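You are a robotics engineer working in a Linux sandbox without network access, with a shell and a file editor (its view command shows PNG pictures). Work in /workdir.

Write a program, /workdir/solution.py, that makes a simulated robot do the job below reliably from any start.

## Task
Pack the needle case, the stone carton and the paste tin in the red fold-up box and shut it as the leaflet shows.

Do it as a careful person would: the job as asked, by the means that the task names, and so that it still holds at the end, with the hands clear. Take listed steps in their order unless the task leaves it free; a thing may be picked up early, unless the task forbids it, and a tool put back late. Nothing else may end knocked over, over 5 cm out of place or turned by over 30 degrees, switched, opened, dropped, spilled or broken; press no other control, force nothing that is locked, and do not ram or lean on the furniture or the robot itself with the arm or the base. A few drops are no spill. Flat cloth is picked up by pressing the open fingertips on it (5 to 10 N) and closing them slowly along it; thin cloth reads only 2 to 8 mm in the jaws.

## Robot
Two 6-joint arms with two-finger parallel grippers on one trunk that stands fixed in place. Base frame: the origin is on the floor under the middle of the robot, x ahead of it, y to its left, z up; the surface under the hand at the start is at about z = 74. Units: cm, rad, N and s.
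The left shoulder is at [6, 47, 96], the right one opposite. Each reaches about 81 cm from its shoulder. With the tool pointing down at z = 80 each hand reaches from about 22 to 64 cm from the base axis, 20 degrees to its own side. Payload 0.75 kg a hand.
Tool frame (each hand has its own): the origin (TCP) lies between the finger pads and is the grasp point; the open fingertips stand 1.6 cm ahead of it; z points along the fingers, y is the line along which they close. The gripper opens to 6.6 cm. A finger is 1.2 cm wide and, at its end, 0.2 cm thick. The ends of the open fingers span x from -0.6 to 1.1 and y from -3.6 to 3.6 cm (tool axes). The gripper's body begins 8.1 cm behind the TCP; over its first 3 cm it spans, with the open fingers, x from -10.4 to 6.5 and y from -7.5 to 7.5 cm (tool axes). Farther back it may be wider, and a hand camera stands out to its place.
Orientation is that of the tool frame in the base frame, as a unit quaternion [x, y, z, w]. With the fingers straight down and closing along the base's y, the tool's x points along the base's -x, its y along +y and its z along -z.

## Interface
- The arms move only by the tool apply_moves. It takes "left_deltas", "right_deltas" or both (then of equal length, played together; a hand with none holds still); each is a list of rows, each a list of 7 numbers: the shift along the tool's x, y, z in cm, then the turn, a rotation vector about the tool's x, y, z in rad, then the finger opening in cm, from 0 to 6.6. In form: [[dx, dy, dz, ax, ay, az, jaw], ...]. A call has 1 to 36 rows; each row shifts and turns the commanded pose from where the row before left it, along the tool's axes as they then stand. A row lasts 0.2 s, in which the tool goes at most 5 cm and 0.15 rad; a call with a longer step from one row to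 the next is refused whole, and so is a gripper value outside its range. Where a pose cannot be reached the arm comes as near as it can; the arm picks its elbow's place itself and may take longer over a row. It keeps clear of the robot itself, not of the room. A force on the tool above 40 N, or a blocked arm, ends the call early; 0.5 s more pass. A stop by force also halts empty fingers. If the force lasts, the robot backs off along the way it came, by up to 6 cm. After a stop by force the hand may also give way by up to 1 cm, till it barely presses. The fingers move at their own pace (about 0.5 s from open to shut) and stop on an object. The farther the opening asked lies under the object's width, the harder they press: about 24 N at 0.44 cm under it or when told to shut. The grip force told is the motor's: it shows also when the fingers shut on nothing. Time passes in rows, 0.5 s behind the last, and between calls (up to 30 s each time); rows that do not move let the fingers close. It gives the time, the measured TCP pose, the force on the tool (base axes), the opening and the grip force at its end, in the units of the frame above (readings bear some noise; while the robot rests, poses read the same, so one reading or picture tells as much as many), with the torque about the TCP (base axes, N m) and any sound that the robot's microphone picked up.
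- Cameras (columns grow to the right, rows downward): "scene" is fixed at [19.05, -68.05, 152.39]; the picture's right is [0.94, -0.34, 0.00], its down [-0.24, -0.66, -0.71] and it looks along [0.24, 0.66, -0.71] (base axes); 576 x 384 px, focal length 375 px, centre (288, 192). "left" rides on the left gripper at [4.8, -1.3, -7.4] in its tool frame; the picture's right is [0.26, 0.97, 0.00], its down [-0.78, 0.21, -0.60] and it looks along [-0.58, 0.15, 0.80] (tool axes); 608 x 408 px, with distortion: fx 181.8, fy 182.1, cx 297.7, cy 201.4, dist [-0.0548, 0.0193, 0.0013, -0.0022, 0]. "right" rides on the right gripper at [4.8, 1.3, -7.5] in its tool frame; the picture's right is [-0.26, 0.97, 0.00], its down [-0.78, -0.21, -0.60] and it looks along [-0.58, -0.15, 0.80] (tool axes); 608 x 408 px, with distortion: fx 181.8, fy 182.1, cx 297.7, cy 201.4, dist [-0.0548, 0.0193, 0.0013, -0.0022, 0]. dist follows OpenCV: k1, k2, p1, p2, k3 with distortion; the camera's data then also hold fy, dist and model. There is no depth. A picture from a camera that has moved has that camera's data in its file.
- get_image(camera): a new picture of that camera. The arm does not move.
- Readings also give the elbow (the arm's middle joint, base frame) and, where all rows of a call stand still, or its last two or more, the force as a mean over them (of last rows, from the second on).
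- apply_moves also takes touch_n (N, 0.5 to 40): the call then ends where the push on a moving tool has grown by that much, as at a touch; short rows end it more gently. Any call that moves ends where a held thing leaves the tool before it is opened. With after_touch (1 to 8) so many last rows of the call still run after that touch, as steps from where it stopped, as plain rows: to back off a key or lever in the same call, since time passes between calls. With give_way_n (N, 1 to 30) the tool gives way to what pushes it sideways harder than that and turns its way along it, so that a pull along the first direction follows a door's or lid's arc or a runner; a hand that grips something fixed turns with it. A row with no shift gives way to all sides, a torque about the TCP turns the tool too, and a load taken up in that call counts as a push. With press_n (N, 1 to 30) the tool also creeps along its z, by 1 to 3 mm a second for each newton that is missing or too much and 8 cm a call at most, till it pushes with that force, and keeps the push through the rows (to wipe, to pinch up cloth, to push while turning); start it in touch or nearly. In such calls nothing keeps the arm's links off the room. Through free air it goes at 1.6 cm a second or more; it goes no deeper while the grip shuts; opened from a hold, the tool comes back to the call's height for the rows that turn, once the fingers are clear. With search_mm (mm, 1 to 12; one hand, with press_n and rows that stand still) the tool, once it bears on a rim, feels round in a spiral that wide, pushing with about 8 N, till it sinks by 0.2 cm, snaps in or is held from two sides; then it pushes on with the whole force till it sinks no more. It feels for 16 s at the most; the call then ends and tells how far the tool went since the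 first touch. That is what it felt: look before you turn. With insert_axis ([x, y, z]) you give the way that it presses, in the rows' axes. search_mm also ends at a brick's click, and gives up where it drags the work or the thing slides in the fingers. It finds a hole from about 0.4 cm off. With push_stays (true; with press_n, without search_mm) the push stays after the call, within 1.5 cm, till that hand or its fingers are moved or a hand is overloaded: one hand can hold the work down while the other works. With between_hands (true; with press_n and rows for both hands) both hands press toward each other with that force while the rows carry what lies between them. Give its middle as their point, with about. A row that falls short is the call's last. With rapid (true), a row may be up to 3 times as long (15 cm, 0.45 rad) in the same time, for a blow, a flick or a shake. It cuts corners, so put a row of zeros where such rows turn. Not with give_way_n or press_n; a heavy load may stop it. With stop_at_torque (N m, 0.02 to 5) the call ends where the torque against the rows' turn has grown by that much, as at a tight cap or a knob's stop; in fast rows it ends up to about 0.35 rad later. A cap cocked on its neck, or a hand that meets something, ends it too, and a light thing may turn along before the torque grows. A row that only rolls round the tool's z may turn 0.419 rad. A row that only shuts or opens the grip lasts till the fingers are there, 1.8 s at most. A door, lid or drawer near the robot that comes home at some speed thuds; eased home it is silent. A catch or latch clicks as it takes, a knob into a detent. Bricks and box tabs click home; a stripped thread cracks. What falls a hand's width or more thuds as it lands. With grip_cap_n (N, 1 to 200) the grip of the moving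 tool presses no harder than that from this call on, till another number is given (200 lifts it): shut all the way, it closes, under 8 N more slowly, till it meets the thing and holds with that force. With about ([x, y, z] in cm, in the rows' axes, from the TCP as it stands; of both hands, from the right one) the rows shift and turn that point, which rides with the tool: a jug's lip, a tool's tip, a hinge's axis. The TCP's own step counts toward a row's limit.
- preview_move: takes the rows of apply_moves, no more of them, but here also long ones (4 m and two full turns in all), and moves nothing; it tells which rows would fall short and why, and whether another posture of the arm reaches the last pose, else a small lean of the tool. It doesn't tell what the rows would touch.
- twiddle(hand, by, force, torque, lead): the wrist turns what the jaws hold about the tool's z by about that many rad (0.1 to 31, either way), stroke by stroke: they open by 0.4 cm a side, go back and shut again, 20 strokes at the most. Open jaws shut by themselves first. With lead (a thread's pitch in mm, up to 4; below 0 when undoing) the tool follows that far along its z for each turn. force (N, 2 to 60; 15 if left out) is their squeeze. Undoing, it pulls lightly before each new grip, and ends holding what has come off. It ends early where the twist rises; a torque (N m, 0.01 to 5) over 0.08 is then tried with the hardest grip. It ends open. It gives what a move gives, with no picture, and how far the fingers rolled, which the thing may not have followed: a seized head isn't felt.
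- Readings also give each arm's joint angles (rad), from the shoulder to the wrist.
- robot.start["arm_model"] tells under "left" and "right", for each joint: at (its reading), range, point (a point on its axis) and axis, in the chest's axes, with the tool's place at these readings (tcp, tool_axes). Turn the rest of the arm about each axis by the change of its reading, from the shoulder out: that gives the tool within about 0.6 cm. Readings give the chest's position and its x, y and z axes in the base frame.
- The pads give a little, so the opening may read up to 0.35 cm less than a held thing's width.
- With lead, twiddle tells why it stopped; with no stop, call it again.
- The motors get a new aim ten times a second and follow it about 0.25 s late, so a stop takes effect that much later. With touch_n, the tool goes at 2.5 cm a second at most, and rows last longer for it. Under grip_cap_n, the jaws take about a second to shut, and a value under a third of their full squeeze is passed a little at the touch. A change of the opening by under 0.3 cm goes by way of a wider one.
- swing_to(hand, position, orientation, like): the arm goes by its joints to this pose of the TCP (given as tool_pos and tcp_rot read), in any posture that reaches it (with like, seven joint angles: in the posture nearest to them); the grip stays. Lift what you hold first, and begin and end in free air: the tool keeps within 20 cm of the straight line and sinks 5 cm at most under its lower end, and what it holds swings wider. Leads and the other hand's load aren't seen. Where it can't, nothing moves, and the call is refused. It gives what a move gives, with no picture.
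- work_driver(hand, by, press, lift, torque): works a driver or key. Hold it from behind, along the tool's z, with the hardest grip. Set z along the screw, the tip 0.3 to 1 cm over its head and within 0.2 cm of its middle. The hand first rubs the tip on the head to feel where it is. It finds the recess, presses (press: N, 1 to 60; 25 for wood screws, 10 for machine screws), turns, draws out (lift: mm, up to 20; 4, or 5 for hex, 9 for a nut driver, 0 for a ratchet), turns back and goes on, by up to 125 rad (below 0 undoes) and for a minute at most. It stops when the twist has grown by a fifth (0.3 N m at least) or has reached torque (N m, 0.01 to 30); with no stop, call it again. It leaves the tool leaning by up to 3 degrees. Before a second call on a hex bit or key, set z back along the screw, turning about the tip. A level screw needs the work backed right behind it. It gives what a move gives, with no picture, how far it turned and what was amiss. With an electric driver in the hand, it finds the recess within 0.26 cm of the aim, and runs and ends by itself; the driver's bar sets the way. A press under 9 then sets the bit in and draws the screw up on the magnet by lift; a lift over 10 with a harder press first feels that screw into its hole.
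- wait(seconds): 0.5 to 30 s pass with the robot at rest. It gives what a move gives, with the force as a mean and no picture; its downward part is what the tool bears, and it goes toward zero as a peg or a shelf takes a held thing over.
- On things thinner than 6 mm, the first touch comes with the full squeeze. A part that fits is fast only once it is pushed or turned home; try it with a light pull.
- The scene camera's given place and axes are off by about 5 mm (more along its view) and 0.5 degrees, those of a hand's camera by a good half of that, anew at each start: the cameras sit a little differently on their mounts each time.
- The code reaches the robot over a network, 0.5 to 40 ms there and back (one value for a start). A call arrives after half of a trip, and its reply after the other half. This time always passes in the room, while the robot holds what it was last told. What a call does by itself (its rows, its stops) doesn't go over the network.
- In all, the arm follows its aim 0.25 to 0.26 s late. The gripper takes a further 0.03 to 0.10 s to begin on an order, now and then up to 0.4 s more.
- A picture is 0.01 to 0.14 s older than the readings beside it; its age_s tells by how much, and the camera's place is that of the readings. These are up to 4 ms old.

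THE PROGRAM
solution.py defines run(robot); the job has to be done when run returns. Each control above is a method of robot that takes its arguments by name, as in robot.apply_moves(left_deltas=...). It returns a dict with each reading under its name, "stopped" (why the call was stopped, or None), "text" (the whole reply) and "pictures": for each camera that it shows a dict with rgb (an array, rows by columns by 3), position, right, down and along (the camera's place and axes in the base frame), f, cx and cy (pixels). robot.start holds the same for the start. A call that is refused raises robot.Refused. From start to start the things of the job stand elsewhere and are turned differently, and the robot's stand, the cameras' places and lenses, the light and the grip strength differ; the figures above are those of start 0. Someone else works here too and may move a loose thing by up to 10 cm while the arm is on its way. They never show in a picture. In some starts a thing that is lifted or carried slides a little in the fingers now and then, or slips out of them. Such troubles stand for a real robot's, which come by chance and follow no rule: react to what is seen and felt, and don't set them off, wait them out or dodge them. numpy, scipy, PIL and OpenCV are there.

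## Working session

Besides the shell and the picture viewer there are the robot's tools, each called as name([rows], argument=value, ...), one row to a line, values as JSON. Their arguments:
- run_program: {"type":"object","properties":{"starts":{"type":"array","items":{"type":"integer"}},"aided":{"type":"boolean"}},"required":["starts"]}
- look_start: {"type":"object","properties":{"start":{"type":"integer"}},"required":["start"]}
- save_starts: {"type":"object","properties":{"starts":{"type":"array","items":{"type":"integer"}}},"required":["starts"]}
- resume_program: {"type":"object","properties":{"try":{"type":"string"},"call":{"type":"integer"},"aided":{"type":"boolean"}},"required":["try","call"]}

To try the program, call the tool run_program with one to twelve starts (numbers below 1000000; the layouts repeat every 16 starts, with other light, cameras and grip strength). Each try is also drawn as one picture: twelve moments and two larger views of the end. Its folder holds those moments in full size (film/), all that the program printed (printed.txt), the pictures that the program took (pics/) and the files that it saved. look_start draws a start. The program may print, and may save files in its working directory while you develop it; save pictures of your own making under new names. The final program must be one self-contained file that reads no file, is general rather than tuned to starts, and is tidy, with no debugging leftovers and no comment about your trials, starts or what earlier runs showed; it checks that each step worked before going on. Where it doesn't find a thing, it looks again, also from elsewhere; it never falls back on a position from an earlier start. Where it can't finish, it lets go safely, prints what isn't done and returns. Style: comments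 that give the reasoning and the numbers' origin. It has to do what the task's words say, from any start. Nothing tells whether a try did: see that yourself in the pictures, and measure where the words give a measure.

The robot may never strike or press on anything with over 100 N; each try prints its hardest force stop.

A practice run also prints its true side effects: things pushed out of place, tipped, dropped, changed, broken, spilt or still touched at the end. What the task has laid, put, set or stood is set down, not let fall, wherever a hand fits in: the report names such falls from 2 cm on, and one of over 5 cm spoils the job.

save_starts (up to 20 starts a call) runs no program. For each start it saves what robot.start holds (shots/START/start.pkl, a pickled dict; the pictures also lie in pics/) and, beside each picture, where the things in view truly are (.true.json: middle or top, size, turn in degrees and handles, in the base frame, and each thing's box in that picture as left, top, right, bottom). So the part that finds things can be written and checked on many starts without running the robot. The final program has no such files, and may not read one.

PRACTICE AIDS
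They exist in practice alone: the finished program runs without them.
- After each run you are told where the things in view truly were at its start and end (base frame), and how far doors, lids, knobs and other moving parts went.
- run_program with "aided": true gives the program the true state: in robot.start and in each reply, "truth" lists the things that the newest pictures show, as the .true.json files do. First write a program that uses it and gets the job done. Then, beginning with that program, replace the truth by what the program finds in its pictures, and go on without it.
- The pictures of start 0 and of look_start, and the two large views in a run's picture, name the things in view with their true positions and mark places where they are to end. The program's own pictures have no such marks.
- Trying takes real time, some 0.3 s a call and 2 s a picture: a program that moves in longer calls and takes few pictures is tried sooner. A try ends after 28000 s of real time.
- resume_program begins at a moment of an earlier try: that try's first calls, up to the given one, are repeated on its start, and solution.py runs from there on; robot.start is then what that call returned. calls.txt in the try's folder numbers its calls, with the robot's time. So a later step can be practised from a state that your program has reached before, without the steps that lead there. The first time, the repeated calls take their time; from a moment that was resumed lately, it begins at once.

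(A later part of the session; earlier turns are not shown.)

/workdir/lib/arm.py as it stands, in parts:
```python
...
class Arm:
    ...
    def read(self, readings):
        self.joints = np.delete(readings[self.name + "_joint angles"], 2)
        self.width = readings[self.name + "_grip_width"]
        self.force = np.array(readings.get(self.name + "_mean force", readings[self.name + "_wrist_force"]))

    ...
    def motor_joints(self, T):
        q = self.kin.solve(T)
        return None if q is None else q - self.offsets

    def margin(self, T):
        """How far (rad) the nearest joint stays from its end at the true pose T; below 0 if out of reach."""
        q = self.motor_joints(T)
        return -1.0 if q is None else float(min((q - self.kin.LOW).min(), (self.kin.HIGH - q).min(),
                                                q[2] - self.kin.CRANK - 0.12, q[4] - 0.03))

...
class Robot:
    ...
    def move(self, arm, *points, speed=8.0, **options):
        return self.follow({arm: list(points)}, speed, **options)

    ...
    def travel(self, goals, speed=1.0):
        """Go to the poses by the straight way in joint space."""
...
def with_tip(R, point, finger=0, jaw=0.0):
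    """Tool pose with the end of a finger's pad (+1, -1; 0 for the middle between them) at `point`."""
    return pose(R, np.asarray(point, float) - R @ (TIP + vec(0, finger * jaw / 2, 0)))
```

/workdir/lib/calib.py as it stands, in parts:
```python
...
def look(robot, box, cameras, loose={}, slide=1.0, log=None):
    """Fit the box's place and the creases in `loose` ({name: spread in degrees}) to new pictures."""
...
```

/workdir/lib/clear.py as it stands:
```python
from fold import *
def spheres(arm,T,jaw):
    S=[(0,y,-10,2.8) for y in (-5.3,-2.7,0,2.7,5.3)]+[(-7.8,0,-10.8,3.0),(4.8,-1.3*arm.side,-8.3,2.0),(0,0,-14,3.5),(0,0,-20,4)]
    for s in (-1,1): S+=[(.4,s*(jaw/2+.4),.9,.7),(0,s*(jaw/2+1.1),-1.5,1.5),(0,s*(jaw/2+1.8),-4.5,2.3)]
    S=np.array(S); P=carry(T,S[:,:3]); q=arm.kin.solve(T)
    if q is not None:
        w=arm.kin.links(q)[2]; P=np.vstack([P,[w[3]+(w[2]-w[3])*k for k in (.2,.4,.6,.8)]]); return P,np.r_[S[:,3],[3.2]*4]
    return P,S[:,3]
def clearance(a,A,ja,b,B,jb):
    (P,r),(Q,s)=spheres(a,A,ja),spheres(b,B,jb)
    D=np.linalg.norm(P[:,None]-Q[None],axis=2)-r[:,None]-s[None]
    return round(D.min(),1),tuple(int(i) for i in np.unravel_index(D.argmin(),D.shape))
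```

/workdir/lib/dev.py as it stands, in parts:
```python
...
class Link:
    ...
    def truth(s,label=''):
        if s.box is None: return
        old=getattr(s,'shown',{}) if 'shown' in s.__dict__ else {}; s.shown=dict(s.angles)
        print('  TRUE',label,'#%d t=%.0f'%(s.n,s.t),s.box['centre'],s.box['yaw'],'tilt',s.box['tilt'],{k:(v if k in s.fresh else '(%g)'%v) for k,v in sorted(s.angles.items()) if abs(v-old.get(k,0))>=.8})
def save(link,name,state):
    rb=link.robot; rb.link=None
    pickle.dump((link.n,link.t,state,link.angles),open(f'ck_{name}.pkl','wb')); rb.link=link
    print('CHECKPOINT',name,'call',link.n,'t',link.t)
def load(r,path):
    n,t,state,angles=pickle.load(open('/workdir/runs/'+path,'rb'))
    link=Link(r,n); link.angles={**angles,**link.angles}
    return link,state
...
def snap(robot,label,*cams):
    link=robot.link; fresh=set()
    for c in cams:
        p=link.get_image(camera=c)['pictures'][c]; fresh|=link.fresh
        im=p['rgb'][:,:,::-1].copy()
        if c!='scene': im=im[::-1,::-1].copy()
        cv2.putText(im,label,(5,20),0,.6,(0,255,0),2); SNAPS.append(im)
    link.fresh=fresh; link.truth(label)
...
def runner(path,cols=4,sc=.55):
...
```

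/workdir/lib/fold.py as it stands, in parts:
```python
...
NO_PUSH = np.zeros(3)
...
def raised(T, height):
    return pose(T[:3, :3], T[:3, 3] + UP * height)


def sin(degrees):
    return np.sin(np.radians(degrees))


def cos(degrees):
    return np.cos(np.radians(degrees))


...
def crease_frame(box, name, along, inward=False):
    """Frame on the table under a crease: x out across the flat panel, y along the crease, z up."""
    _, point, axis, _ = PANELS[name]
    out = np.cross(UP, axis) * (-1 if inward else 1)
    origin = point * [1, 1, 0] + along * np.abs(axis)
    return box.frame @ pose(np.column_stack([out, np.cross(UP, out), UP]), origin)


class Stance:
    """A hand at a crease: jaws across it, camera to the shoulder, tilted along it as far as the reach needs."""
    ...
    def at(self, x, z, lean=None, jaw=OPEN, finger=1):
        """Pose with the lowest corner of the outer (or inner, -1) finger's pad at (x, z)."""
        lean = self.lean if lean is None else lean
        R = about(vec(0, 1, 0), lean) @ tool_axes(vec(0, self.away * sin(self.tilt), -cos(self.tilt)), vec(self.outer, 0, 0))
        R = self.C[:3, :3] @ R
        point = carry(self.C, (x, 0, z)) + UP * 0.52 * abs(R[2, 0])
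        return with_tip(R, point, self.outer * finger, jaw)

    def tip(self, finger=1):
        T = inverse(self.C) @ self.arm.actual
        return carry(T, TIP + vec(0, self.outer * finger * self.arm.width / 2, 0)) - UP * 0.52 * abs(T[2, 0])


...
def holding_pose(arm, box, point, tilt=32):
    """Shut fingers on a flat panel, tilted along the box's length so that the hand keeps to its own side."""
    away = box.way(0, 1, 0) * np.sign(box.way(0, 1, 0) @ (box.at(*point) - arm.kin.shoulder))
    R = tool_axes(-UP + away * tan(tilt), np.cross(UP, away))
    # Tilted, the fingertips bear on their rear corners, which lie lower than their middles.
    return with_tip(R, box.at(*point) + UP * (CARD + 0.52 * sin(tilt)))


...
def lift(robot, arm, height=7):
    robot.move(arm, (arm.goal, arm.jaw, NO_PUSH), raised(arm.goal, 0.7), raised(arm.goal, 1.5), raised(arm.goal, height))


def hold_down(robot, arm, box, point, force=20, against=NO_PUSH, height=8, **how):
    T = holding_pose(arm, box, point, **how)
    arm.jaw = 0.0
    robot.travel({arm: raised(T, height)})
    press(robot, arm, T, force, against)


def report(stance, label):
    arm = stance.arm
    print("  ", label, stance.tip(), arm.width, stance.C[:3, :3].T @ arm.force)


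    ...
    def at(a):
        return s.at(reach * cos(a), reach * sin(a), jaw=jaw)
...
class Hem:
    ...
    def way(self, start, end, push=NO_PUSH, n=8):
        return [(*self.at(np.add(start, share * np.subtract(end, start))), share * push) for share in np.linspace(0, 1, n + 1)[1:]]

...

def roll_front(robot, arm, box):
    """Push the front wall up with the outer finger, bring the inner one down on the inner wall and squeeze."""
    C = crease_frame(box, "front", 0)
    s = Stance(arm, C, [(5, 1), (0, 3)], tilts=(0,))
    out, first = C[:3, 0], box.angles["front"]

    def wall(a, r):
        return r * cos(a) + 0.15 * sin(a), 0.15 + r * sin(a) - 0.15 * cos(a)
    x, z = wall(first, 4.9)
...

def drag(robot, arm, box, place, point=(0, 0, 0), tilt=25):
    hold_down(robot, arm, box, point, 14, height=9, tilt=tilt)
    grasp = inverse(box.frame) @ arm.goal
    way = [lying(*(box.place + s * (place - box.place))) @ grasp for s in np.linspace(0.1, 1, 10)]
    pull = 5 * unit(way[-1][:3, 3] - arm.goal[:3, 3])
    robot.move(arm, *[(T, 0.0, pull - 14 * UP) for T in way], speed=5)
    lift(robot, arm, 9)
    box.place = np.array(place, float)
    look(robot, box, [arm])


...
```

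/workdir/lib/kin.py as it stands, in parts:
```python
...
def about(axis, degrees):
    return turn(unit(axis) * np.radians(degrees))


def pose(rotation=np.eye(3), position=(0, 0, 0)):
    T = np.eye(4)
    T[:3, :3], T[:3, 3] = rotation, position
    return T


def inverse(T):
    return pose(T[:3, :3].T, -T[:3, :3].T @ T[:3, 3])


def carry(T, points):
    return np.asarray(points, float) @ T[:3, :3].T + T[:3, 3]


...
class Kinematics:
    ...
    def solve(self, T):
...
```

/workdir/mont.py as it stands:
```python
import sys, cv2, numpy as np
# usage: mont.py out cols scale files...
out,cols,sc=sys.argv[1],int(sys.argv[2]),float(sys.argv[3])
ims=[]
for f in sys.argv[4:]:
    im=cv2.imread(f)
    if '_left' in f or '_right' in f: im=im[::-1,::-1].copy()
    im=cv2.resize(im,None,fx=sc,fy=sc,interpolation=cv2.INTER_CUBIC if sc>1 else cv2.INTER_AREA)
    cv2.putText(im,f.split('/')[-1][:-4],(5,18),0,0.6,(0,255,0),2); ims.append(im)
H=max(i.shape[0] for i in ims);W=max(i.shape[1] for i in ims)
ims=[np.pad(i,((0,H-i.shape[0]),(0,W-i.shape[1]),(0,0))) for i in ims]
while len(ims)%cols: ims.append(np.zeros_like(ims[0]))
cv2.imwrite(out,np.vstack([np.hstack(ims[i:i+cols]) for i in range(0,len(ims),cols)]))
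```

View /workdir/v/a.png

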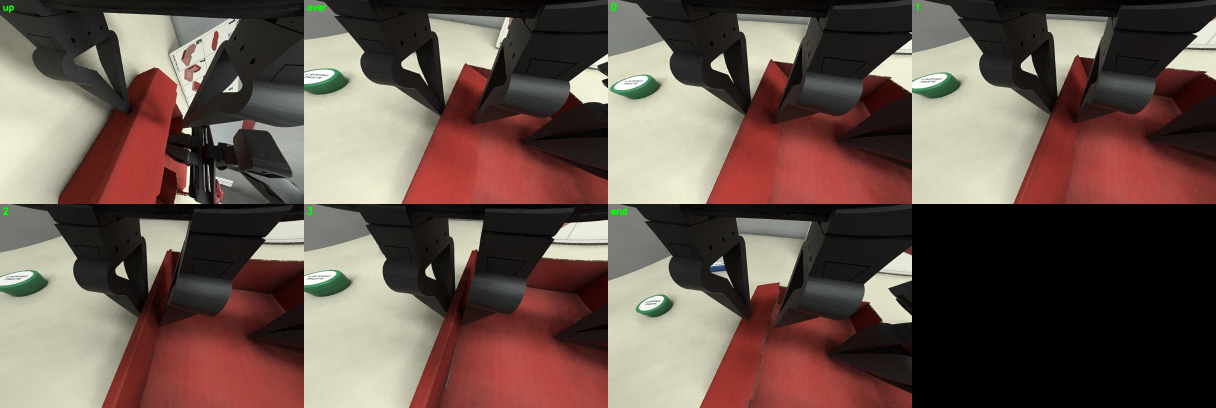

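```bash
cd /workdir && cat > t2.py <<'E'
import sys; sys.path.insert(0,'lib')
from clear import *
import pickle
n,t,(robot,box),ang=pickle.load(open('runs/040_start9/ck_nudged.pkl','rb'))
L,R=robot.arms
for place in ((38,3,180),(38,0,180)):
  box.place=vec(*place)
  for xl,tl in ((5.5,8),(5.5,15),(6.5,15),(7,20)):
    for xr,tr in ((-3,52),(-4.5,52),(-4.5,58)):
        C=crease_frame(box,'front',xl); s=Stance(L,C,[(0,3)],tilts=(0,))
        s.away=np.sign(C[:3,1]@box.way(-1,0,0)); s.tilt=tl
        A=s.at(.2,1.3,0,1.05)
        Rr=holding_pose(R,box,(xr,-8,0),tr)[:3,:3]; B=pose(Rr,box.at(xr,-8.05,5.45)-Rr@vec(1.05,0,.6))
        H=holding_pose(R,box,(-3,3,0),34)
        print(place,xl,tl,xr,tr,'mL',round(L.margin(A),2),round(L.margin(s.at(.2,3.8,60)),2),round(L.margin(s.at(6,.8,30)),2),'mR',round(R.margin(B),2),clearance(L,A,1.05,R,B,0), clearance(L,s.at(.2,3.4,3,3.6),3.6,R,H,0),carry(A,(4.8,0,-8.1)))
E
python3 t2.py
```

```text
(38, 3, 180) 5.5 8 -3 52 mL 0.64 0.72 0.24 mR 0.21 (np.float64(-0.4), (0, 4)) (np.float64(5.2), (5, 5)) [26.77 11.33 84.36]
(38, 3, 180) 5.5 8 -4.5 52 mL 0.64 0.72 0.24 mR 0.17 (np.float64(0.9), (0, 4)) (np.float64(5.2), (5, 5)) [26.77 11.33 84.36]
(38, 3, 180) 5.5 8 -4.5 58 mL 0.64 0.72 0.24 mR 0.18 (np.float64(1.3), (0, 4)) (np.float64(5.2), (5, 5)) [26.77 11.33 84.36]
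(38, 3, 180) 5.5 15 -3 52 mL 0.61 0.58 0.14 mR 0.21 (np.float64(0.7), (5, 5)) (np.float64(5.8), (5, 5)) [25.72 11.33 83.66]
(38, 3, 180) 5.5 15 -4.5 52 mL 0.61 0.58 0.14 mR 0.17 (np.float64(1.6), (5, 5)) (np.float64(5.8), (5, 5)) [25.72 11.33 83.66]
(38, 3, 180) 5.5 15 -4.5 58 mL 0.61 0.58 0.14 mR 0.18 (np.float64(2.2), (5, 5)) (np.float64(5.8), (5, 5)) [25.72 11.33 83.66]
(38, 3, 180) 6.5 15 -3 52 mL 0.6 0.54 0.14 mR 0.21 (np.float64(1.3), (5, 5)) (np.float64(6.2), (5, 5)) [24.72 11.33 83.66]
(38, 3, 180) 6.5 15 -4.5 52 mL 0.6 0.54 0.14 mR 0.17 (np.float64(2.3), (5, 5)) (np.float64(6.2), (5, 5)) [24.72 11.33 83.66]
(38, 3, 180) 6.5 15 -4.5 58 mL 0.6 0.54 0.14 mR 0.18 (np.float64(2.9), (5, 5)) (np.float64(6.2), (5, 5)) [24.72 11.33 83.66]
(38, 3, 180) 7 20 -3 52 mL 0.57 0.32 0.06 mR 0.21 (np.float64(2.4), (5, 5)) (np.float64(7.1), (5, 5)) [23.53 11.34 83.08]
(38, 3, 180) 7 20 -4.5 52 mL 0.57 0.32 0.06 mR 0.17 (np.float64(3.2), (5, 4)) (np.float64(7.1), (5, 5)) [23.53 11.34 83.08]
(38, 3, 180) 7 20 -4.5 58 mL 0.57 0.32 0.06 mR 0.18 (np.float64(4.1), (5, 5)) (np.float64(7.1), (5, 5)) [23.53 11.34 83.08]
(38, 0, 180) 5.5 8 -3 52 mL 0.58 0.7 0.21 mR 0.29 (np.float64(-0.4), (0, 4)) (np.float64(5.2), (5, 5)) [26.77  8.33 84.36]
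(38, 0, 180) 5.5 8 -4.5 52 mL 0.58 0.7 0.21 mR 0.26 (np.float64(0.9), (0, 4)) (np.float64(5.2), (5, 5)) [26.77  8.33 84.36]
(38, 0, 180) 5.5 8 -4.5 58 mL 0.58 0.7 0.21 mR 0.26 (np.float64(1.3), (0, 4)) (np.float64(5.2), (5, 5)) [26.77  8.33 84.36]
(38, 0, 180) 5.5 15 -3 52 mL 0.6 0.52 0.09 mR 0.29 (np.float64(0.7), (5, 5)) (np.float64(5.8), (5, 5)) [25.72  8.33 83.66]
(38, 0, 180) 5.5 15 -4.5 52 mL 0.6 0.52 0.09 mR 0.26 (np.float64(1.6), (5, 5)) (np.float64(5.8), (5, 5)) [25.72  8.33 83.66]
(38, 0, 180) 5.5 15 -4.5 58 mL 0.6 0.52 0.09 mR 0.26 (np.float64(2.2), (5, 5)) (np.float64(5.8), (5, 5)) [25.72  8.33 83.66]
(38, 0, 180) 6.5 15 -3 52 mL 0.61 0.48 0.08 mR 0.29 (np.float64(1.3), (5, 5)) (np.float64(6.2), (5, 5)) [24.72  8.33 83.66]
(38, 0, 180) 6.5 15 -4.5 52 mL 0.61 0.48 0.08 mR 0.26 (np.float64(2.3), (5, 5)) (np.float64(6.2), (5, 5)) [24.72  8.33 83.66]
(38, 0, 180) 6.5 15 -4.5 58 mL 0.61 0.48 0.08 mR 0.26 (np.float64(2.9), (5, 5)) (np.float64(6.2), (5, 5)) [24.72  8.33 83.66]
(38, 0, 180) 7 20 -3 52 mL 0.62 0.26 -0.05 mR 0.29 (np.float64(2.4), (5, 5)) (np.float64(7.1), (5, 5)) [23.53  8.34 83.08]
(38, 0, 180) 7 20 -4.5 52 mL 0.62 0.26 -0.05 mR 0.26 (np.float64(3.2), (5, 4)) (np.float64(7.1), (5, 5)) [23.53  8.34 83.08]
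(38, 0, 180) 7 20 -4.5 58 mL 0.62 0.26 -0.05 mR 0.26 (np.float64(4.1), (5, 5)) (np.float64(7.1), (5, 5)) [23.53  8.34 83.08]
```

```bash
cd /workdir && python3 - <<'E'
import re
s=open('lib/fold.py').read()
a=s.index('def roll_front'); b=s.index('def drag')
new='''def roll_front(robot, arm, holder, box):
    """Push the front wall up with the outer finger, bring the inner one down on the inner wall and squeeze."""
    near = np.sign(box.way(1, 0, 0) @ vec(-1, 0, 0))
    C = crease_frame(box, "front", 5.5 * near)
    s = Stance(arm, C, [(5, 1), (0, 3)], tilts=(0,))
    s.away, s.tilt = np.sign(C[0, 1]), 11
    out, first = C[:3, 0], box.angles["front"]

    def wall(a, r):
        return r * cos(a) + 0.15 * sin(a), 0.15 + r * sin(a) - 0.15 * cos(a)
    x, z = wall(first, 4.9)
    arm.jaw = OPEN
    robot.travel({arm: s.at(x + 2.5, z + 7, 25)})
    robot.move(arm, s.at(x + 1.5, 0.8, 30), speed=6)
    way = []
    for a in np.linspace(first, 88, 12):
        lean = np.interp(a, [first, 88], [30, 60])
        x, z = wall(a, 4.9)
        if a + lean < 90:
            x, z = x - 1.2 * sin(lean), z - 1.2 * cos(lean)
        else:
            x, z = wall(a, 3.8)
        way.append((s.at(x, max(z, 0.5), lean), OPEN, 4 * (UP * cos(a) - out * sin(a))))
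    robot.move(arm, *way, speed=5); report(s, "up"); dev.snap(robot, "up", arm.name)
    way = [(s.at(0.25, z, lean, jaw), jaw, -3 * out - down * UP) for lean, jaw, z, down in (
        (56, 5.8, 4, 0), (52, 5.2, 4, 0), (47, 4.7, 4, 0), (42, 4.3, 4, 0), (33, 4.1, 4, 0), (25, 3.9, 3.9, 2), (12, 3.7, 3.6, 8), (3, 3.6, 3.4, 14))]
    robot.move(arm, *way, speed=4); report(s, "over"); dev.snap(robot, "over", arm.name)
    for i in range(12):
        z = max(s.tip()[2] - 0.2, 1.6)
        jaw = max(1.0, min(arm.width - 0.8, np.interp(z, [1.6, 2.6, 3.3], [1, 2, 3.0])))
        T = s.at(0.2, z, 0, arm.width)
        robot.move(arm, (T, jaw, -16 * UP), *[T] * 10, speed=4); report(s, i); dev.snap(robot, str(i), arm.name)
        if arm.width < 1.6:
            break
    robot.move(arm, (s.at(0.2, s.tip()[2], 0, 1.05), 1.05, NO_PUSH)); report(s, "home"); dev.snap(robot, "home", arm.name)
    lift(robot, holder, 7)
    R = holding_pose(holder, box, (0, -8, 0), 56)[:3, :3]
    B = pose(R, box.at(-4.5 * near, -8.05, 5.1) - R @ vec(1.05, 0, 0.6))
    robot.move(holder, raised(B, 2))
    robot.move(holder, raised(B, 0.6), speed=4); dev.snap(robot, "above", arm.name)
    for force in (10, 18, 26):
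        robot.move(holder, (B, 0.0, -force * UP), *[B] * 8, speed=4); dev.snap(robot, "ridge %d" % force, arm.name)
        print(carry(inverse(box.frame) @ holder.actual, (1.05, 0, 0.6)), holder.force)
    T = arm.goal
    robot.move(arm, (T, 0.6), T, T, T); dev.snap(robot, "squeezed", arm.name)
    lift(robot, holder, 7)
    robot.move(arm, (T, 3.0), T, T, raised(T, 6))
    box.angles.update(front=90, top=90, inner=90)


'''
open('lib/fold.py','w').write(s[:a]+new+s[b:])
E
cat > solution.py <<'E'
import sys; sys.path.insert(0,'/workdir/lib')
from fold import *
@dev.runner('040_start9/ck_nudged.pkl',4,.5)
def run(link,robot,box,L,R):
    lift(robot,R,3)
    drag(robot,R,box,vec(38,3,180),(0,3,0),34); link.truth(); print(box.place)
    hold_down(robot,R,box,(-2,3,0),20,against=4*box.way(0,-1,0),height=9,tilt=34)
    look(robot,box,[R]); print(box.place)
    dev.save(link,'ready',(robot,box))
    roll_front(robot,L,R,box)
    dev.snap(robot,'end','left')
    dev.save(link,'front',(robot,box))
E
```

```text
(no output)
```

resume_program(try="040_start9", call=278, aided=true)

```text
start 9: the program ran to its end; ended at 666 s after 47 calls; force stops 0; side effects: sampler front is still touched; sampler inner is still touched; picture: runs/043_start9/film.png
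truly, at the start (base frame, cm): needle case middle [55.4, 38.8, 74.9], turned 116.0 degrees; red fold-up box inside top [44.0, 9.5, 74.3], turned -180.0 degrees; stone carton middle [51.8, -41.3, 75.0], turned 166.0 degrees; paste tin middle [37.2, 41.7, 75.0], turned -68.0 degrees; red fold-up box middle [44.0, 9.6, 74.1], turned -180.0 degrees; red fold-up box inner wall middle [44.0, 26.1, 74.1], turned to 0.0 degrees (shut 90.0, open 0.0); red fold-up box wall top middle [44.0, 23.5, 74.1], turned to -0.0 degrees (shut 90.0, open 0.0); red fold-up box right back ear middle [32.5, -1.4, 74.1], turned to 0.0 degrees (shut 90.0, open 0.0); red fold-up box right lid wing middle [33.5, -12.3, 74.1], turned to 0.0 degrees (shut 90.0, open 0.0); red fold-up box front wall middle [44.0, 20.7, 74.1], turned to -0.0 degrees (shut 90.0, open 0.0); red fold-up box right front ear middle [32.4, 20.9, 74.1], turned to -0.0 degrees (shut 90.0, open 0.0); red fold-up box left front ear middle [55.5, 20.9, 74.1], turned to -0.0 degrees (shut 90.0, open 0.0); red fold-up box right side middle [32.4, 9.6, 74.1], turned to 0.0 degrees (shut 90.0, open 0.0); red fold-up box lid middle [44.0, -12.0, 74.1], turned to 0.0 degrees (shut 90.0, open 0.0); red fold-up box back wall middle [44.0, -1.4, 74.1], turned to -0.0 degrees (shut 90.0, open 0.0); red fold-up box lid flap middle [44.1, -22.1, 74.1], turned to 0.0 degrees (shut 90.0, open 0.0)
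truly, at the end (base frame, cm): needle case middle [55.4, 38.8, 74.9], turned 116.0 degrees; red fold-up box inside top [37.0, 3.4, 78.0], turned -176.0 degrees; stone carton middle [51.8, -41.3, 75.0], turned 166.0 degrees; paste tin middle [37.2, 41.7, 75.0], turned -68.0 degrees; red fold-up box middle [37.0, 3.6, 77.9], turned -176.0 degrees; red fold-up box right front ear middle [30.8, 11.3, 82.2], turned to 89.4 degrees (shut 90.0, open 0.0); red fold-up box wall top middle [37.5, 11.7, 83.6], turned to 51.4 degrees (shut 90.0, open 0.0); red fold-up box inner wall middle [37.2, 10.5, 81.6], turned to 101.1 degrees (shut 90.0, open 0.0); red fold-up box front wall middle [37.0, 12.1, 81.0], turned to 87.8 degrees (shut 90.0, open 0.0); red fold-up box right side middle [28.4, 2.8, 82.0], turned to 88.1 degrees (shut 90.0, open 0.0); red fold-up box left side middle [46.5, 4.0, 78.6], turned to 88.1 degrees (shut 90.0, open 0.0); red fold-up box right back ear middle [31.5, -5.4, 80.8], turned to 89.0 degrees (shut 90.0, open 0.0); red fold-up box left back ear middle [44.3, -4.4, 78.4], turned to 90.6 degrees (shut 90.0, open 0.0); red fold-up box back wall middle [37.5, -7.5, 77.0], turned to 0.4 degrees (shut 90.0, open 0.0); red fold-up box right lid wing middle [30.2, -18.9, 79.6], turned to 97.4 degrees (shut 90.0, open 0.0); red fold-up box lid middle [38.1, -18.0, 76.3], turned to 0.6 degrees (shut 90.0, open 0.0)
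truly, parts that move: red fold-up box inner wall turns from 90 (shut) to 0 (open) degrees: 0 at the start, 0 to 122.4 on the way, 101.1 at the end; red fold-up box wall top turns from 90 (shut) to 0 (open) degrees: -0 at the start, -0 to 68.4 on the way, 51.4 at the end; red fold-up box right back ear turns from 90 (shut) to 0 (open) degrees: 0 at the start, 0 to 89.4 on the way, 89 at the end; red fold-up box right lid wing turns from 90 (shut) to 0 (open) degrees: 0 at the start, 0 to 97.4 on the way, 97.4 at the end; red fold-up box front wall turns from 90 (shut) to 0 (open) degrees: -0 at the start, -0 to 90.9 on the way, 87.8 at the end; red fold-up box right front ear turns from 90 (shut) to 0 (open) degrees: -0 at the start, -0 to 91.9 on the way, 89.4 at the end; red fold-up box left front ear turns from 90 (shut) to 0 (open) degrees: -0 at the start, -0 to 90.1 on the way, 90.1 at the end; red fold-up box right side turns from 90 (shut) to 0 (open) degrees: 0 at the start, 0 to 88.3 on the way, 88.1 at the end
] 6.6 [6.09 1.09 3.9 ]
  TRUE up #293 t=620 [37.5, 2.8, 74.1] -177.0 tilt 0 {'front': 90.5, 'front ear+': 91.6, 'front ear-': '(90.1)', 'side+': 78.8, 'side-': 86.4}
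   over [ 0.22 -0.04  4.25] 3.56 [10.05  3.33 23.4 ]
  TRUE over #295 t=624 [37.4, 2.7, 74.1] -177.0 tilt 0 {'inner': 94.1, 'side+': 80.9, 'top': 17.3}
   0 [0.39 0.03 3.45] 2.81 [-2.44 -2.28 13.01]
  TRUE 0 #297 t=628 [37.4, 2.7, 74.1] -177.0 tilt 0 {'front': 89.2, 'front ear+': 89.5, 'inner': 110.5, 'side+': 83.9, 'top': 24.8}
   1 [0.35 0.14 2.34] 2.05 [-1.94 -1.11 17.05]
  TRUE 1 #299 t=631 [37.4, 2.7, 74.1] -177.0 tilt 0 {'inner': 119.0, 'side+': 86.6, 'side-': 86.6, 'top': 38.8}
   [300 t=633.4] ['stopped in row 11 (left hand): the held thing left the tool; the commanded pose is now the measured one']
STOP stopped in row 11 (left hand): the held thing left the tool; the commanded pose is now the measured one
   [302 t=636.3] ['stopped in row 1 (left hand): the held thing left the tool; the commanded pose is now the measured one']
STOP stopped in row 1 (left hand): the held thing left the tool; the commanded pose is now the measured one
   2 [0.74 0.54 0.81] 1.29 [-3.74 -1.95 -1.  ]
  TRUE 2 #305 t=639 [37.2, 3.0, 74.1] -178.0 tilt 0 {'inner': 120.8, 'side+': 87.7, 'side-': 87.7, 'top': 53.8}
   [306 t=640.8] ['stopped in row 4 (left hand): the held thing left the tool; the commanded pose is now the measured one']
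STOP stopped in row 4 (left hand): the held thing left the tool; the commanded pose is now the measured one
   home [0.53 0.01 0.71] 1.19 [5.74 0.42 4.5 ]
  TRUE home #309 t=643 [37.2, 2.9, 74.1] -177.0 tilt 0 {'top': 55.0}
   [310 t=646.7] ['stopped in row 12 (left hand): the held thing left the tool; the commanded pose is now the measured one']
STOP stopped in row 12 (left hand): the held thing left the tool; the commanded pose is now the measured one
  TRUE above #314 t=650 [37.3, 2.3, 74.2] -177.0 tilt 0 {'top': 56.8}
  TRUE ridge 10 #316 t=653 [37.3, 2.3, 74.2] -177.0 tilt 0 {'inner': 115.7, 'top': 62.6}
[-4.41 -8.32  5.23] [ 3.74  2.66 17.74]
  TRUE ridge 18 #318 t=656 [37.3, 2.3, 74.2] -177.0 tilt 0 {'inner': 111.9, 'top': 66.9}
[-4.41 -8.29  5.19] [-2.45 -2.12 27.05]
  TRUE ridge 26 #320 t=658 [37.3, 2.3, 74.2] -177.0 tilt 0 {}
[-4.48 -8.19  5.17] [-0.78 -0.57 32.56]
  TRUE squeezed #322 t=660 [37.3, 2.3, 74.2] -177.0 tilt 0 {'top': 68.2}
  TRUE end #325 t=666 [37.0, 3.6, 77.9] -176.0 tilt 12 {'front': 87.8, 'inner': 101.1, 'top': 51.4}
CHECKPOINT front call 325 t 666.0
```

View /workdir/v/a.png

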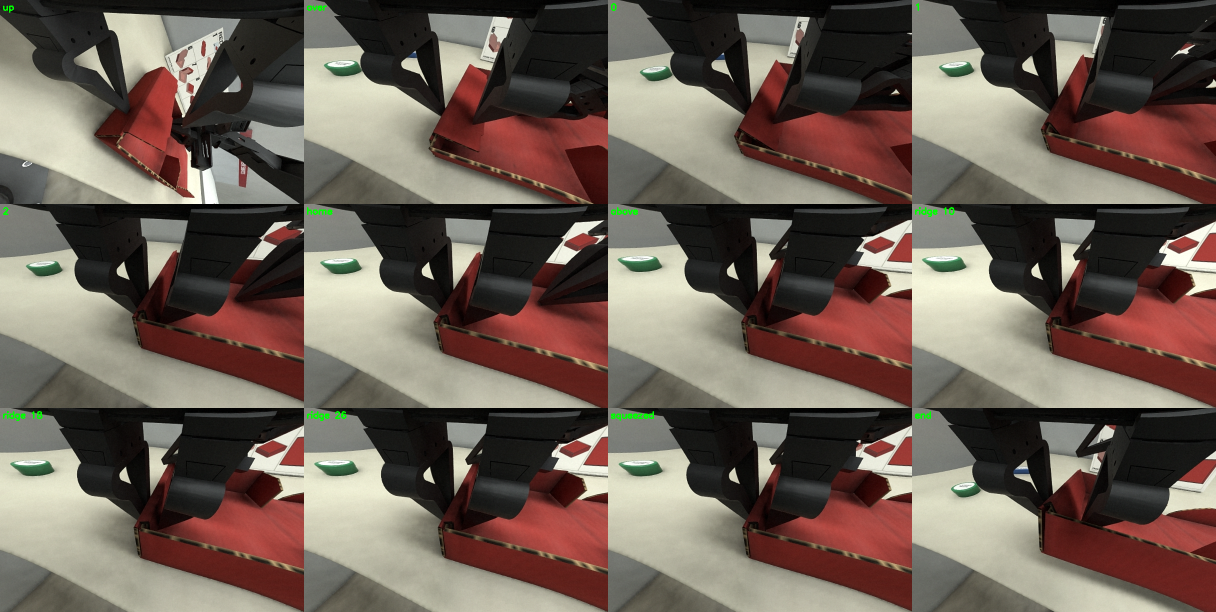

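```bash
cd /workdir && python3 mont.py v/b.png 2 1.0 runs/043_start9/film/08* runs/043_start9/film/11* $(ls runs/043_start9/pics/*left.png | tail -3 | head -2); cat runs/043_start9/calls.txt | tail -30
```

```text
296 627.5 s apply_moves
297 627.6 s get_image
298 630.6 s apply_moves
299 630.7 s get_image
300 633.4 s apply_moves
301 635.1 s apply_moves
302 636.3 s apply_moves
303 638.1 s apply_moves
304 638.8 s apply_moves
305 638.9 s get_image
306 640.8 s apply_moves
307 642.6 s apply_moves
308 643.3 s apply_moves
309 643.3 s get_image
310 646.7 s apply_moves
311 647.5 s apply_moves
312 649.6 s apply_moves
313 650.5 s apply_moves
314 650.6 s get_image
315 653.4 s apply_moves
316 653.4 s get_image
317 655.9 s apply_moves
318 656.0 s get_image
319 658.5 s apply_moves
320 658.5 s get_image
321 660.1 s apply_moves
322 660.1 s get_image
323 663.3 s apply_moves
324 666.0 s apply_moves
325 666.1 s get_image
```

View /workdir/v/b.png

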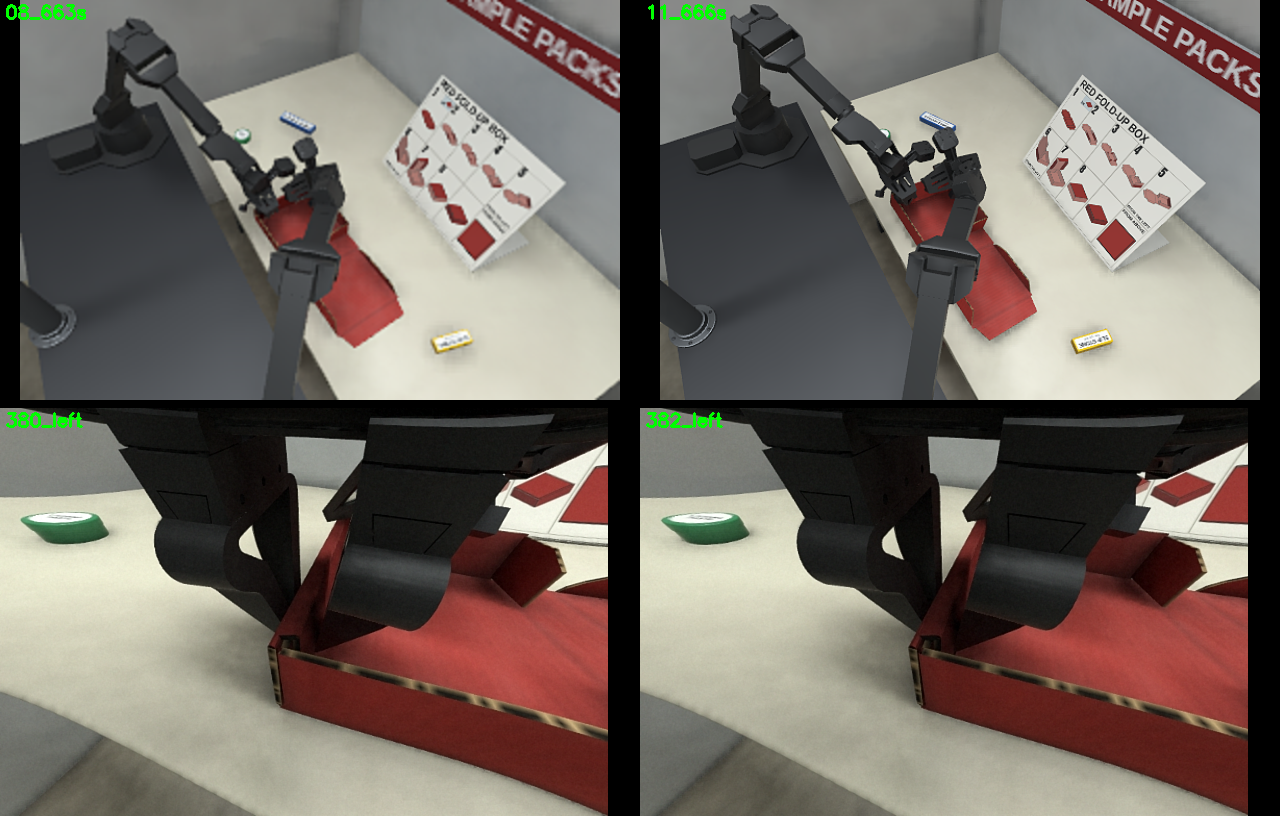

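```bash
cd /workdir && grep CHECK runs/043_start9/printed.txt; cat > solution.py <<'E'
import sys; sys.path.insert(0,'/workdir/lib')
from fold import *
@dev.runner('043_start9/ck_front.pkl',4,.5)
def run(link,robot,box,L,R):
    link.n=314
    log=[e for e in pickle.load(open('/workdir/runs/043_start9/log.pkl','rb')) if e['n']<=314][-1]
    for a in robot.arms:
        e=log['arms'][a.name]; a.aim,a.goal,a.heading=e['aim'],e['goal'],e['heading']; a.joints=e['q']
        a.lead=a.kin.solve(a.aim)-a.motor_joints(a.goal); a.push=np.zeros(3)
    L.jaw=1.05; R.jaw=0.0
    def show(l):
        dev.snap(robot,l,'left'); print(l,{k:link.angles[k] for k in ('front','top','inner','side+','side-','front ear+','front ear-')},L.width,carry(inverse(box.frame) @ R.actual, (1.05, 0, 0.6)),R.force,dev.tip(L,box.frame),L.force)
    B=raised(R.goal,-0.6)
    robot.move(R,(B,0.0,-18*UP),*[B]*5,speed=4); show('18')
    T=L.goal
    for jaw in (1.4,1.75,2.1,1.7,1.35,1.0):
        robot.move(L,(T,jaw),T,T,T,T,T); show(str(jaw))
E
python3 - <<'E'
s=open('/workdir/solution.py').read()
open('/workdir/solution.py','w').write(s.replace('from fold import *','from fold import *\nimport pickle'))
E
```

```text
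CHECKPOINT ready call 289 t 610.6
CHECKPOINT front call 325 t 666.0
```

resume_program(try="043_start9", call=314, aided=true)

```text
start 9: the program ran to its end; ended at 664 s after 14 calls; force stops 0; side effects: sampler front is still touched; sampler roll is still touched; sampler inner is still touched; picture: runs/044_start9/film.png
truly, at the start (base frame, cm): needle case middle [55.4, 38.8, 74.9], turned 116.0 degrees; red fold-up box inside top [44.0, 9.5, 74.3], turned -180.0 degrees; stone carton middle [51.8, -41.3, 75.0], turned 166.0 degrees; paste tin middle [37.2, 41.7, 75.0], turned -68.0 degrees; red fold-up box middle [44.0, 9.6, 74.1], turned -180.0 degrees; red fold-up box inner wall middle [44.0, 26.1, 74.1], turned to 0.0 degrees (shut 90.0, open 0.0); red fold-up box wall top middle [44.0, 23.5, 74.1], turned to -0.0 degrees (shut 90.0, open 0.0); red fold-up box right back ear middle [32.5, -1.4, 74.1], turned to 0.0 degrees (shut 90.0, open 0.0); red fold-up box right lid wing middle [33.5, -12.3, 74.1], turned to 0.0 degrees (shut 90.0, open 0.0); red fold-up box front wall middle [44.0, 20.7, 74.1], turned to -0.0 degrees (shut 90.0, open 0.0); red fold-up box right front ear middle [32.4, 20.9, 74.1], turned to -0.0 degrees (shut 90.0, open 0.0); red fold-up box left front ear middle [55.5, 20.9, 74.1], turned to -0.0 degrees (shut 90.0, open 0.0); red fold-up box right side middle [32.4, 9.6, 74.1], turned to 0.0 degrees (shut 90.0, open 0.0); red fold-up box lid middle [44.0, -12.0, 74.1], turned to 0.0 degrees (shut 90.0, open 0.0); red fold-up box back wall middle [44.0, -1.4, 74.1], turned to -0.0 degrees (shut 90.0, open 0.0); red fold-up box lid flap middle [44.1, -22.1, 74.1], turned to 0.0 degrees (shut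 90.0, open 0.0)
truly, at the end (base frame, cm): needle case middle [55.4, 38.8, 74.9], turned 116.0 degrees; red fold-up box inside top [37.3, 2.1, 74.3], turned -177.0 degrees; stone carton middle [51.8, -41.3, 75.0], turned 166.0 degrees; paste tin middle [37.2, 41.7, 75.0], turned -68.0 degrees; red fold-up box middle [37.3, 2.3, 74.2], turned -177.0 degrees; red fold-up box right front ear middle [30.5, 10.3, 76.6], turned to 89.6 degrees (shut 90.0, open 0.0); red fold-up box left front ear middle [43.1, 11.0, 76.6], turned to 89.6 degrees (shut 90.0, open 0.0); red fold-up box wall top middle [36.8, 10.6, 79.1], turned to 68.1 degrees (shut 90.0, open 0.0); red fold-up box front wall middle [36.8, 11.0, 76.6], turned to 90.0 degrees (shut 90.0, open 0.0); red fold-up box inner wall middle [36.8, 10.3, 76.8], turned to 109.9 degrees (shut 90.0, open 0.0); red fold-up box right side middle [28.1, 1.8, 76.6], turned to 88.3 degrees (shut 90.0, open 0.0); red fold-up box left side middle [46.5, 2.9, 76.6], turned to 88.3 degrees (shut 90.0, open 0.0); red fold-up box right back ear middle [31.3, -6.4, 76.7], turned to 89.1 degrees (shut 90.0, open 0.0); red fold-up box left back ear middle [44.3, -5.6, 76.7], turned to 90.6 degrees (shut 90.0, open 0.0); red fold-up box back wall middle [38.0, -8.7, 74.2], turned to -0.2 degrees (shut 90.0, open 0.0); red fold-up box right lid wing middle [30.1, -20.1, 76.0], turned to 97.4 degrees (shut 90.0, open 0.0)
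truly, parts that move: red fold-up box inner wall turns from 90 (shut) to 0 (open) degrees: 0 at the start, 0 to 122.4 on the way, 109.9 at the end; red fold-up box wall top turns from 90 (shut) to 0 (open) degrees: -0 at the start, -0 to 68.1 on the way, 68.1 at the end; red fold-up box right back ear turns from 90 (shut) to 0 (open) degrees: 0 at the start, 0 to 89.4 on the way, 89.1 at the end; red fold-up box right lid wing turns from 90 (shut) to 0 (open) degrees: 0 at the start, 0 to 97.4 on the way, 97.4 at the end; red fold-up box front wall turns from 90 (shut) to 0 (open) degrees: -0 at the start, -0 to 90.9 on the way, 90 at the end; red fold-up box right front ear turns from 90 (shut) to 0 (open) degrees: -0 at the start, -0 to 91.9 on the way, 89.6 at the end; red fold-up box left front ear turns from 90 (shut) to 0 (open) degrees: -0 at the start, -0 to 97 on the way, 89.6 at the end; red fold-up box right side turns from 90 (shut) to 0 (open) degrees: 0 at the start, 0 to 88.3 on the way, 88.3 at the end
  TRUE 18 #316 t=653 [37.3, 2.3, 74.1] -177.0 tilt 0 {'back ear+': 89.1, 'back ear-': 90.6, 'front': 90.3, 'front ear+': 89.8, 'front ear-': 89.8, 'inner': 112.4, 'side+': 88.2, 'side-': 88.2, 'top': 66.2, 'wing+': 97.4, 'wing-': '(101.6)'}
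18 {'front': 90.3, 'top': 66.2, 'inner': 112.4, 'side+': 88.2, 'side-': 88.2, 'front ear+': 89.8, 'front ear-': 89.8} 0.99 [-4.42 -8.27  5.17] [-0.98 -2.01 25.43] [ 5.59 -8.07  0.86] [-0.79  2.15 -1.21]
  TRUE 1.4 #318 t=655 [37.3, 2.3, 74.1] -177.0 tilt 0 {'inner': 108.9}
1.4 {'front': 90.2, 'top': 66.5, 'inner': 108.9, 'side+': 88.2, 'side-': 88.2, 'front ear+': 89.8, 'front ear-': 89.8} 1.42 [-4.42 -8.27  5.17] [-0.98 -1.88 26.27] [ 5.55 -7.99  0.91] [-1.17  1.74 -0.73]
  TRUE 1.75 #320 t=657 [37.3, 2.3, 74.2] -177.0 tilt 0 {'inner': 106.4}
1.75 {'front': 90.2, 'top': 66.8, 'inner': 106.4, 'side+': 88.2, 'side-': 88.2, 'front ear+': 89.7, 'front ear-': 89.7} 1.75 [-4.42 -8.27  5.17] [-0.93 -1.33 26.45] [ 5.55 -7.99  0.91] [ 0.64 -1.28  0.31]
  TRUE 2.1 #322 t=658 [37.3, 2.3, 74.2] -177.0 tilt 0 {'inner': 103.6}
2.1 {'front': 90.2, 'top': 66.9, 'inner': 103.6, 'side+': 88.2, 'side-': 88.2, 'front ear+': 89.7, 'front ear-': 89.7} 2.15 [-4.45 -8.31  5.25] [-0.84 -1.18 26.4 ] [ 5.55 -7.99  0.91] [ 1.23 -1.7   0.62]
  TRUE 1.7 #324 t=660 [37.3, 2.3, 74.2] -177.0 tilt 0 {'inner': 105.6}
1.7 {'front': 90.1, 'top': 67.3, 'inner': 105.6, 'side+': 88.2, 'side-': 88.2, 'front ear+': 89.7, 'front ear-': 89.7} 1.78 [-4.45 -8.31  5.25] [-0.61 -1.09 26.39] [ 5.55 -7.99  0.91] [ 0.89 -1.69  0.48]
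  TRUE 1.35 #326 t=662 [37.3, 2.3, 74.2] -177.0 tilt 0 {'inner': 107.6}
1.35 {'front': 90.0, 'top': 67.6, 'inner': 107.6, 'side+': 88.2, 'side-': 88.2, 'front ear+': 89.6, 'front ear-': 89.6} 1.39 [-4.45 -8.31  5.25] [-0.31 -0.63 26.  ] [ 5.55 -7.99  0.91] [ 1.14 -1.59  0.58]
  TRUE 1.0 #328 t=664 [37.3, 2.3, 74.2] -177.0 tilt 0 {'inner': 109.9}
1.0 {'front': 90.0, 'top': 68.1, 'inner': 109.9, 'side+': 88.3, 'side-': 88.3, 'front ear+': 89.6, 'front ear-': 89.6} 1.06 [-4.45 -8.31  5.25] [-0.25 -0.4  26.2 ] [ 5.53 -8.    0.91] [ 0.46 -0.41  1.33]
```

```bash
cd /workdir && cat > t2.py <<'E'
import sys; sys.path.insert(0,'lib')
from clear import *
import pickle
n,t,(robot,box),ang=pickle.load(open('runs/040_start9/ck_nudged.pkl','rb'))
L,R=robot.arms
for place in ((38,1,180),):
  box.place=vec(*place)
  for xl,tl,xr,tr,sw in ((5.5,11,-7,34,0),(5.5,11,-7,42,0),(6.5,18,-7,34,0),(-5.5,0,6,34,0),(-5.5,0,6,34,15),(-4,0,6,34,20),(-4,0,6,25,20),(-5.5,0,6,25,20),(-2.5,0,7,34,30)):
        C=crease_frame(box,'front',xl); s=Stance(L,C,[(0,3)],tilts=(0,))
        s.away=np.sign(C[:3,1]@box.way(-1,0,0)); s.tilt=tl
        A=s.at(.2,1.3,0,1.05)
        Rr=about(vec(0,1,0),-sw)@holding_pose(R,box,(xr,-8,0),tr)[:3,:3]; B=with_tip(Rr,box.at(xr,-7.9,5.3))
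        print(place,xl,tl,xr,tr,sw,'mL',round(L.margin(A),2),round(L.margin(s.at(.2,3.8,60)),2),round(L.margin(s.at(6,.8,30)),2),'mR',round(R.margin(B),2),clearance(L,A,1.05,R,B,0),B[:3,2])
E
python3 t2.py
```

```text
(38, 1, 180) 5.5 11 -7 34 0 mL 0.61 0.71 0.16 mR 0.1 (np.float64(1.0), (5, 4)) [ 0.    0.56 -0.83]
(38, 1, 180) 5.5 11 -7 42 0 mL 0.61 0.71 0.16 mR 0.17 (np.float64(2.3), (5, 4)) [ 0.    0.67 -0.74]
(38, 1, 180) 6.5 18 -7 34 0 mL 0.63 0.38 0.1 mR 0.1 (np.float64(2.1), (5, 4)) [ 0.    0.56 -0.83]
(38, 1, 180) -5.5 0 6 34 0 mL 0.35 0.51 0.56 mR 0.43 (np.float64(1.5), (6, 11)) [ 0.    0.56 -0.83]
(38, 1, 180) -5.5 0 6 34 15 mL 0.35 0.51 0.56 mR 0.31 (np.float64(2.8), (6, 11)) [ 0.21  0.56 -0.8 ]
(38, 1, 180) -4 0 6 34 20 mL 0.38 0.54 0.58 mR 0.25 (np.float64(1.8), (6, 11)) [ 0.28  0.56 -0.78]
(38, 1, 180) -4 0 6 25 20 mL 0.38 0.54 0.58 mR 0.45 (np.float64(1.7), (6, 11)) [ 0.31  0.42 -0.85]
(38, 1, 180) -5.5 0 6 25 20 mL 0.35 0.51 0.56 mR 0.45 (np.float64(3.2), (6, 11)) [ 0.31  0.42 -0.85]
(38, 1, 180) -2.5 0 7 34 30 mL 0.42 0.56 0.55 mR 0.23 (np.float64(2.3), (6, 11)) [ 0.41  0.56 -0.72]
```

```bash
cd /workdir && python3 - <<'E'
s=open('/workdir/solution.py').read()
a=s.index("    B=raised")
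s=s[:a].replace("(1.05, 0, 0.6)","(0.89,0,1.6)")+'''    Rr=holding_pose(R,box,(0,0,0),40)[:3,:3]
    wall=dev.tip(L,box.frame)[1]
    def at(y,z): return pose(Rr,box.at(-7,y,z)-Rr@vec(.89,0,1.6))
    robot.move(R,raised(R.goal,2),at(wall+.3,7.5),at(wall+.3,6),speed=4); show('above')
    B=at(wall+.3,4.9)
    for f in (6,14,22):
        robot.move(R,(B,0.0,-f*UP),*[B]*5,speed=4); show(str(f))
    T=L.goal
    for jaw in (0.6,):
        robot.move(L,(T,jaw),T,T,T,T,T); show(str(jaw))
    lift(robot,R,4); show('off')
    robot.move(L,(T,3),T,T,T,T,T); show('open')
'''
open('/workdir/solution.py','w').write(s)
E
```

```text
(no output)
```

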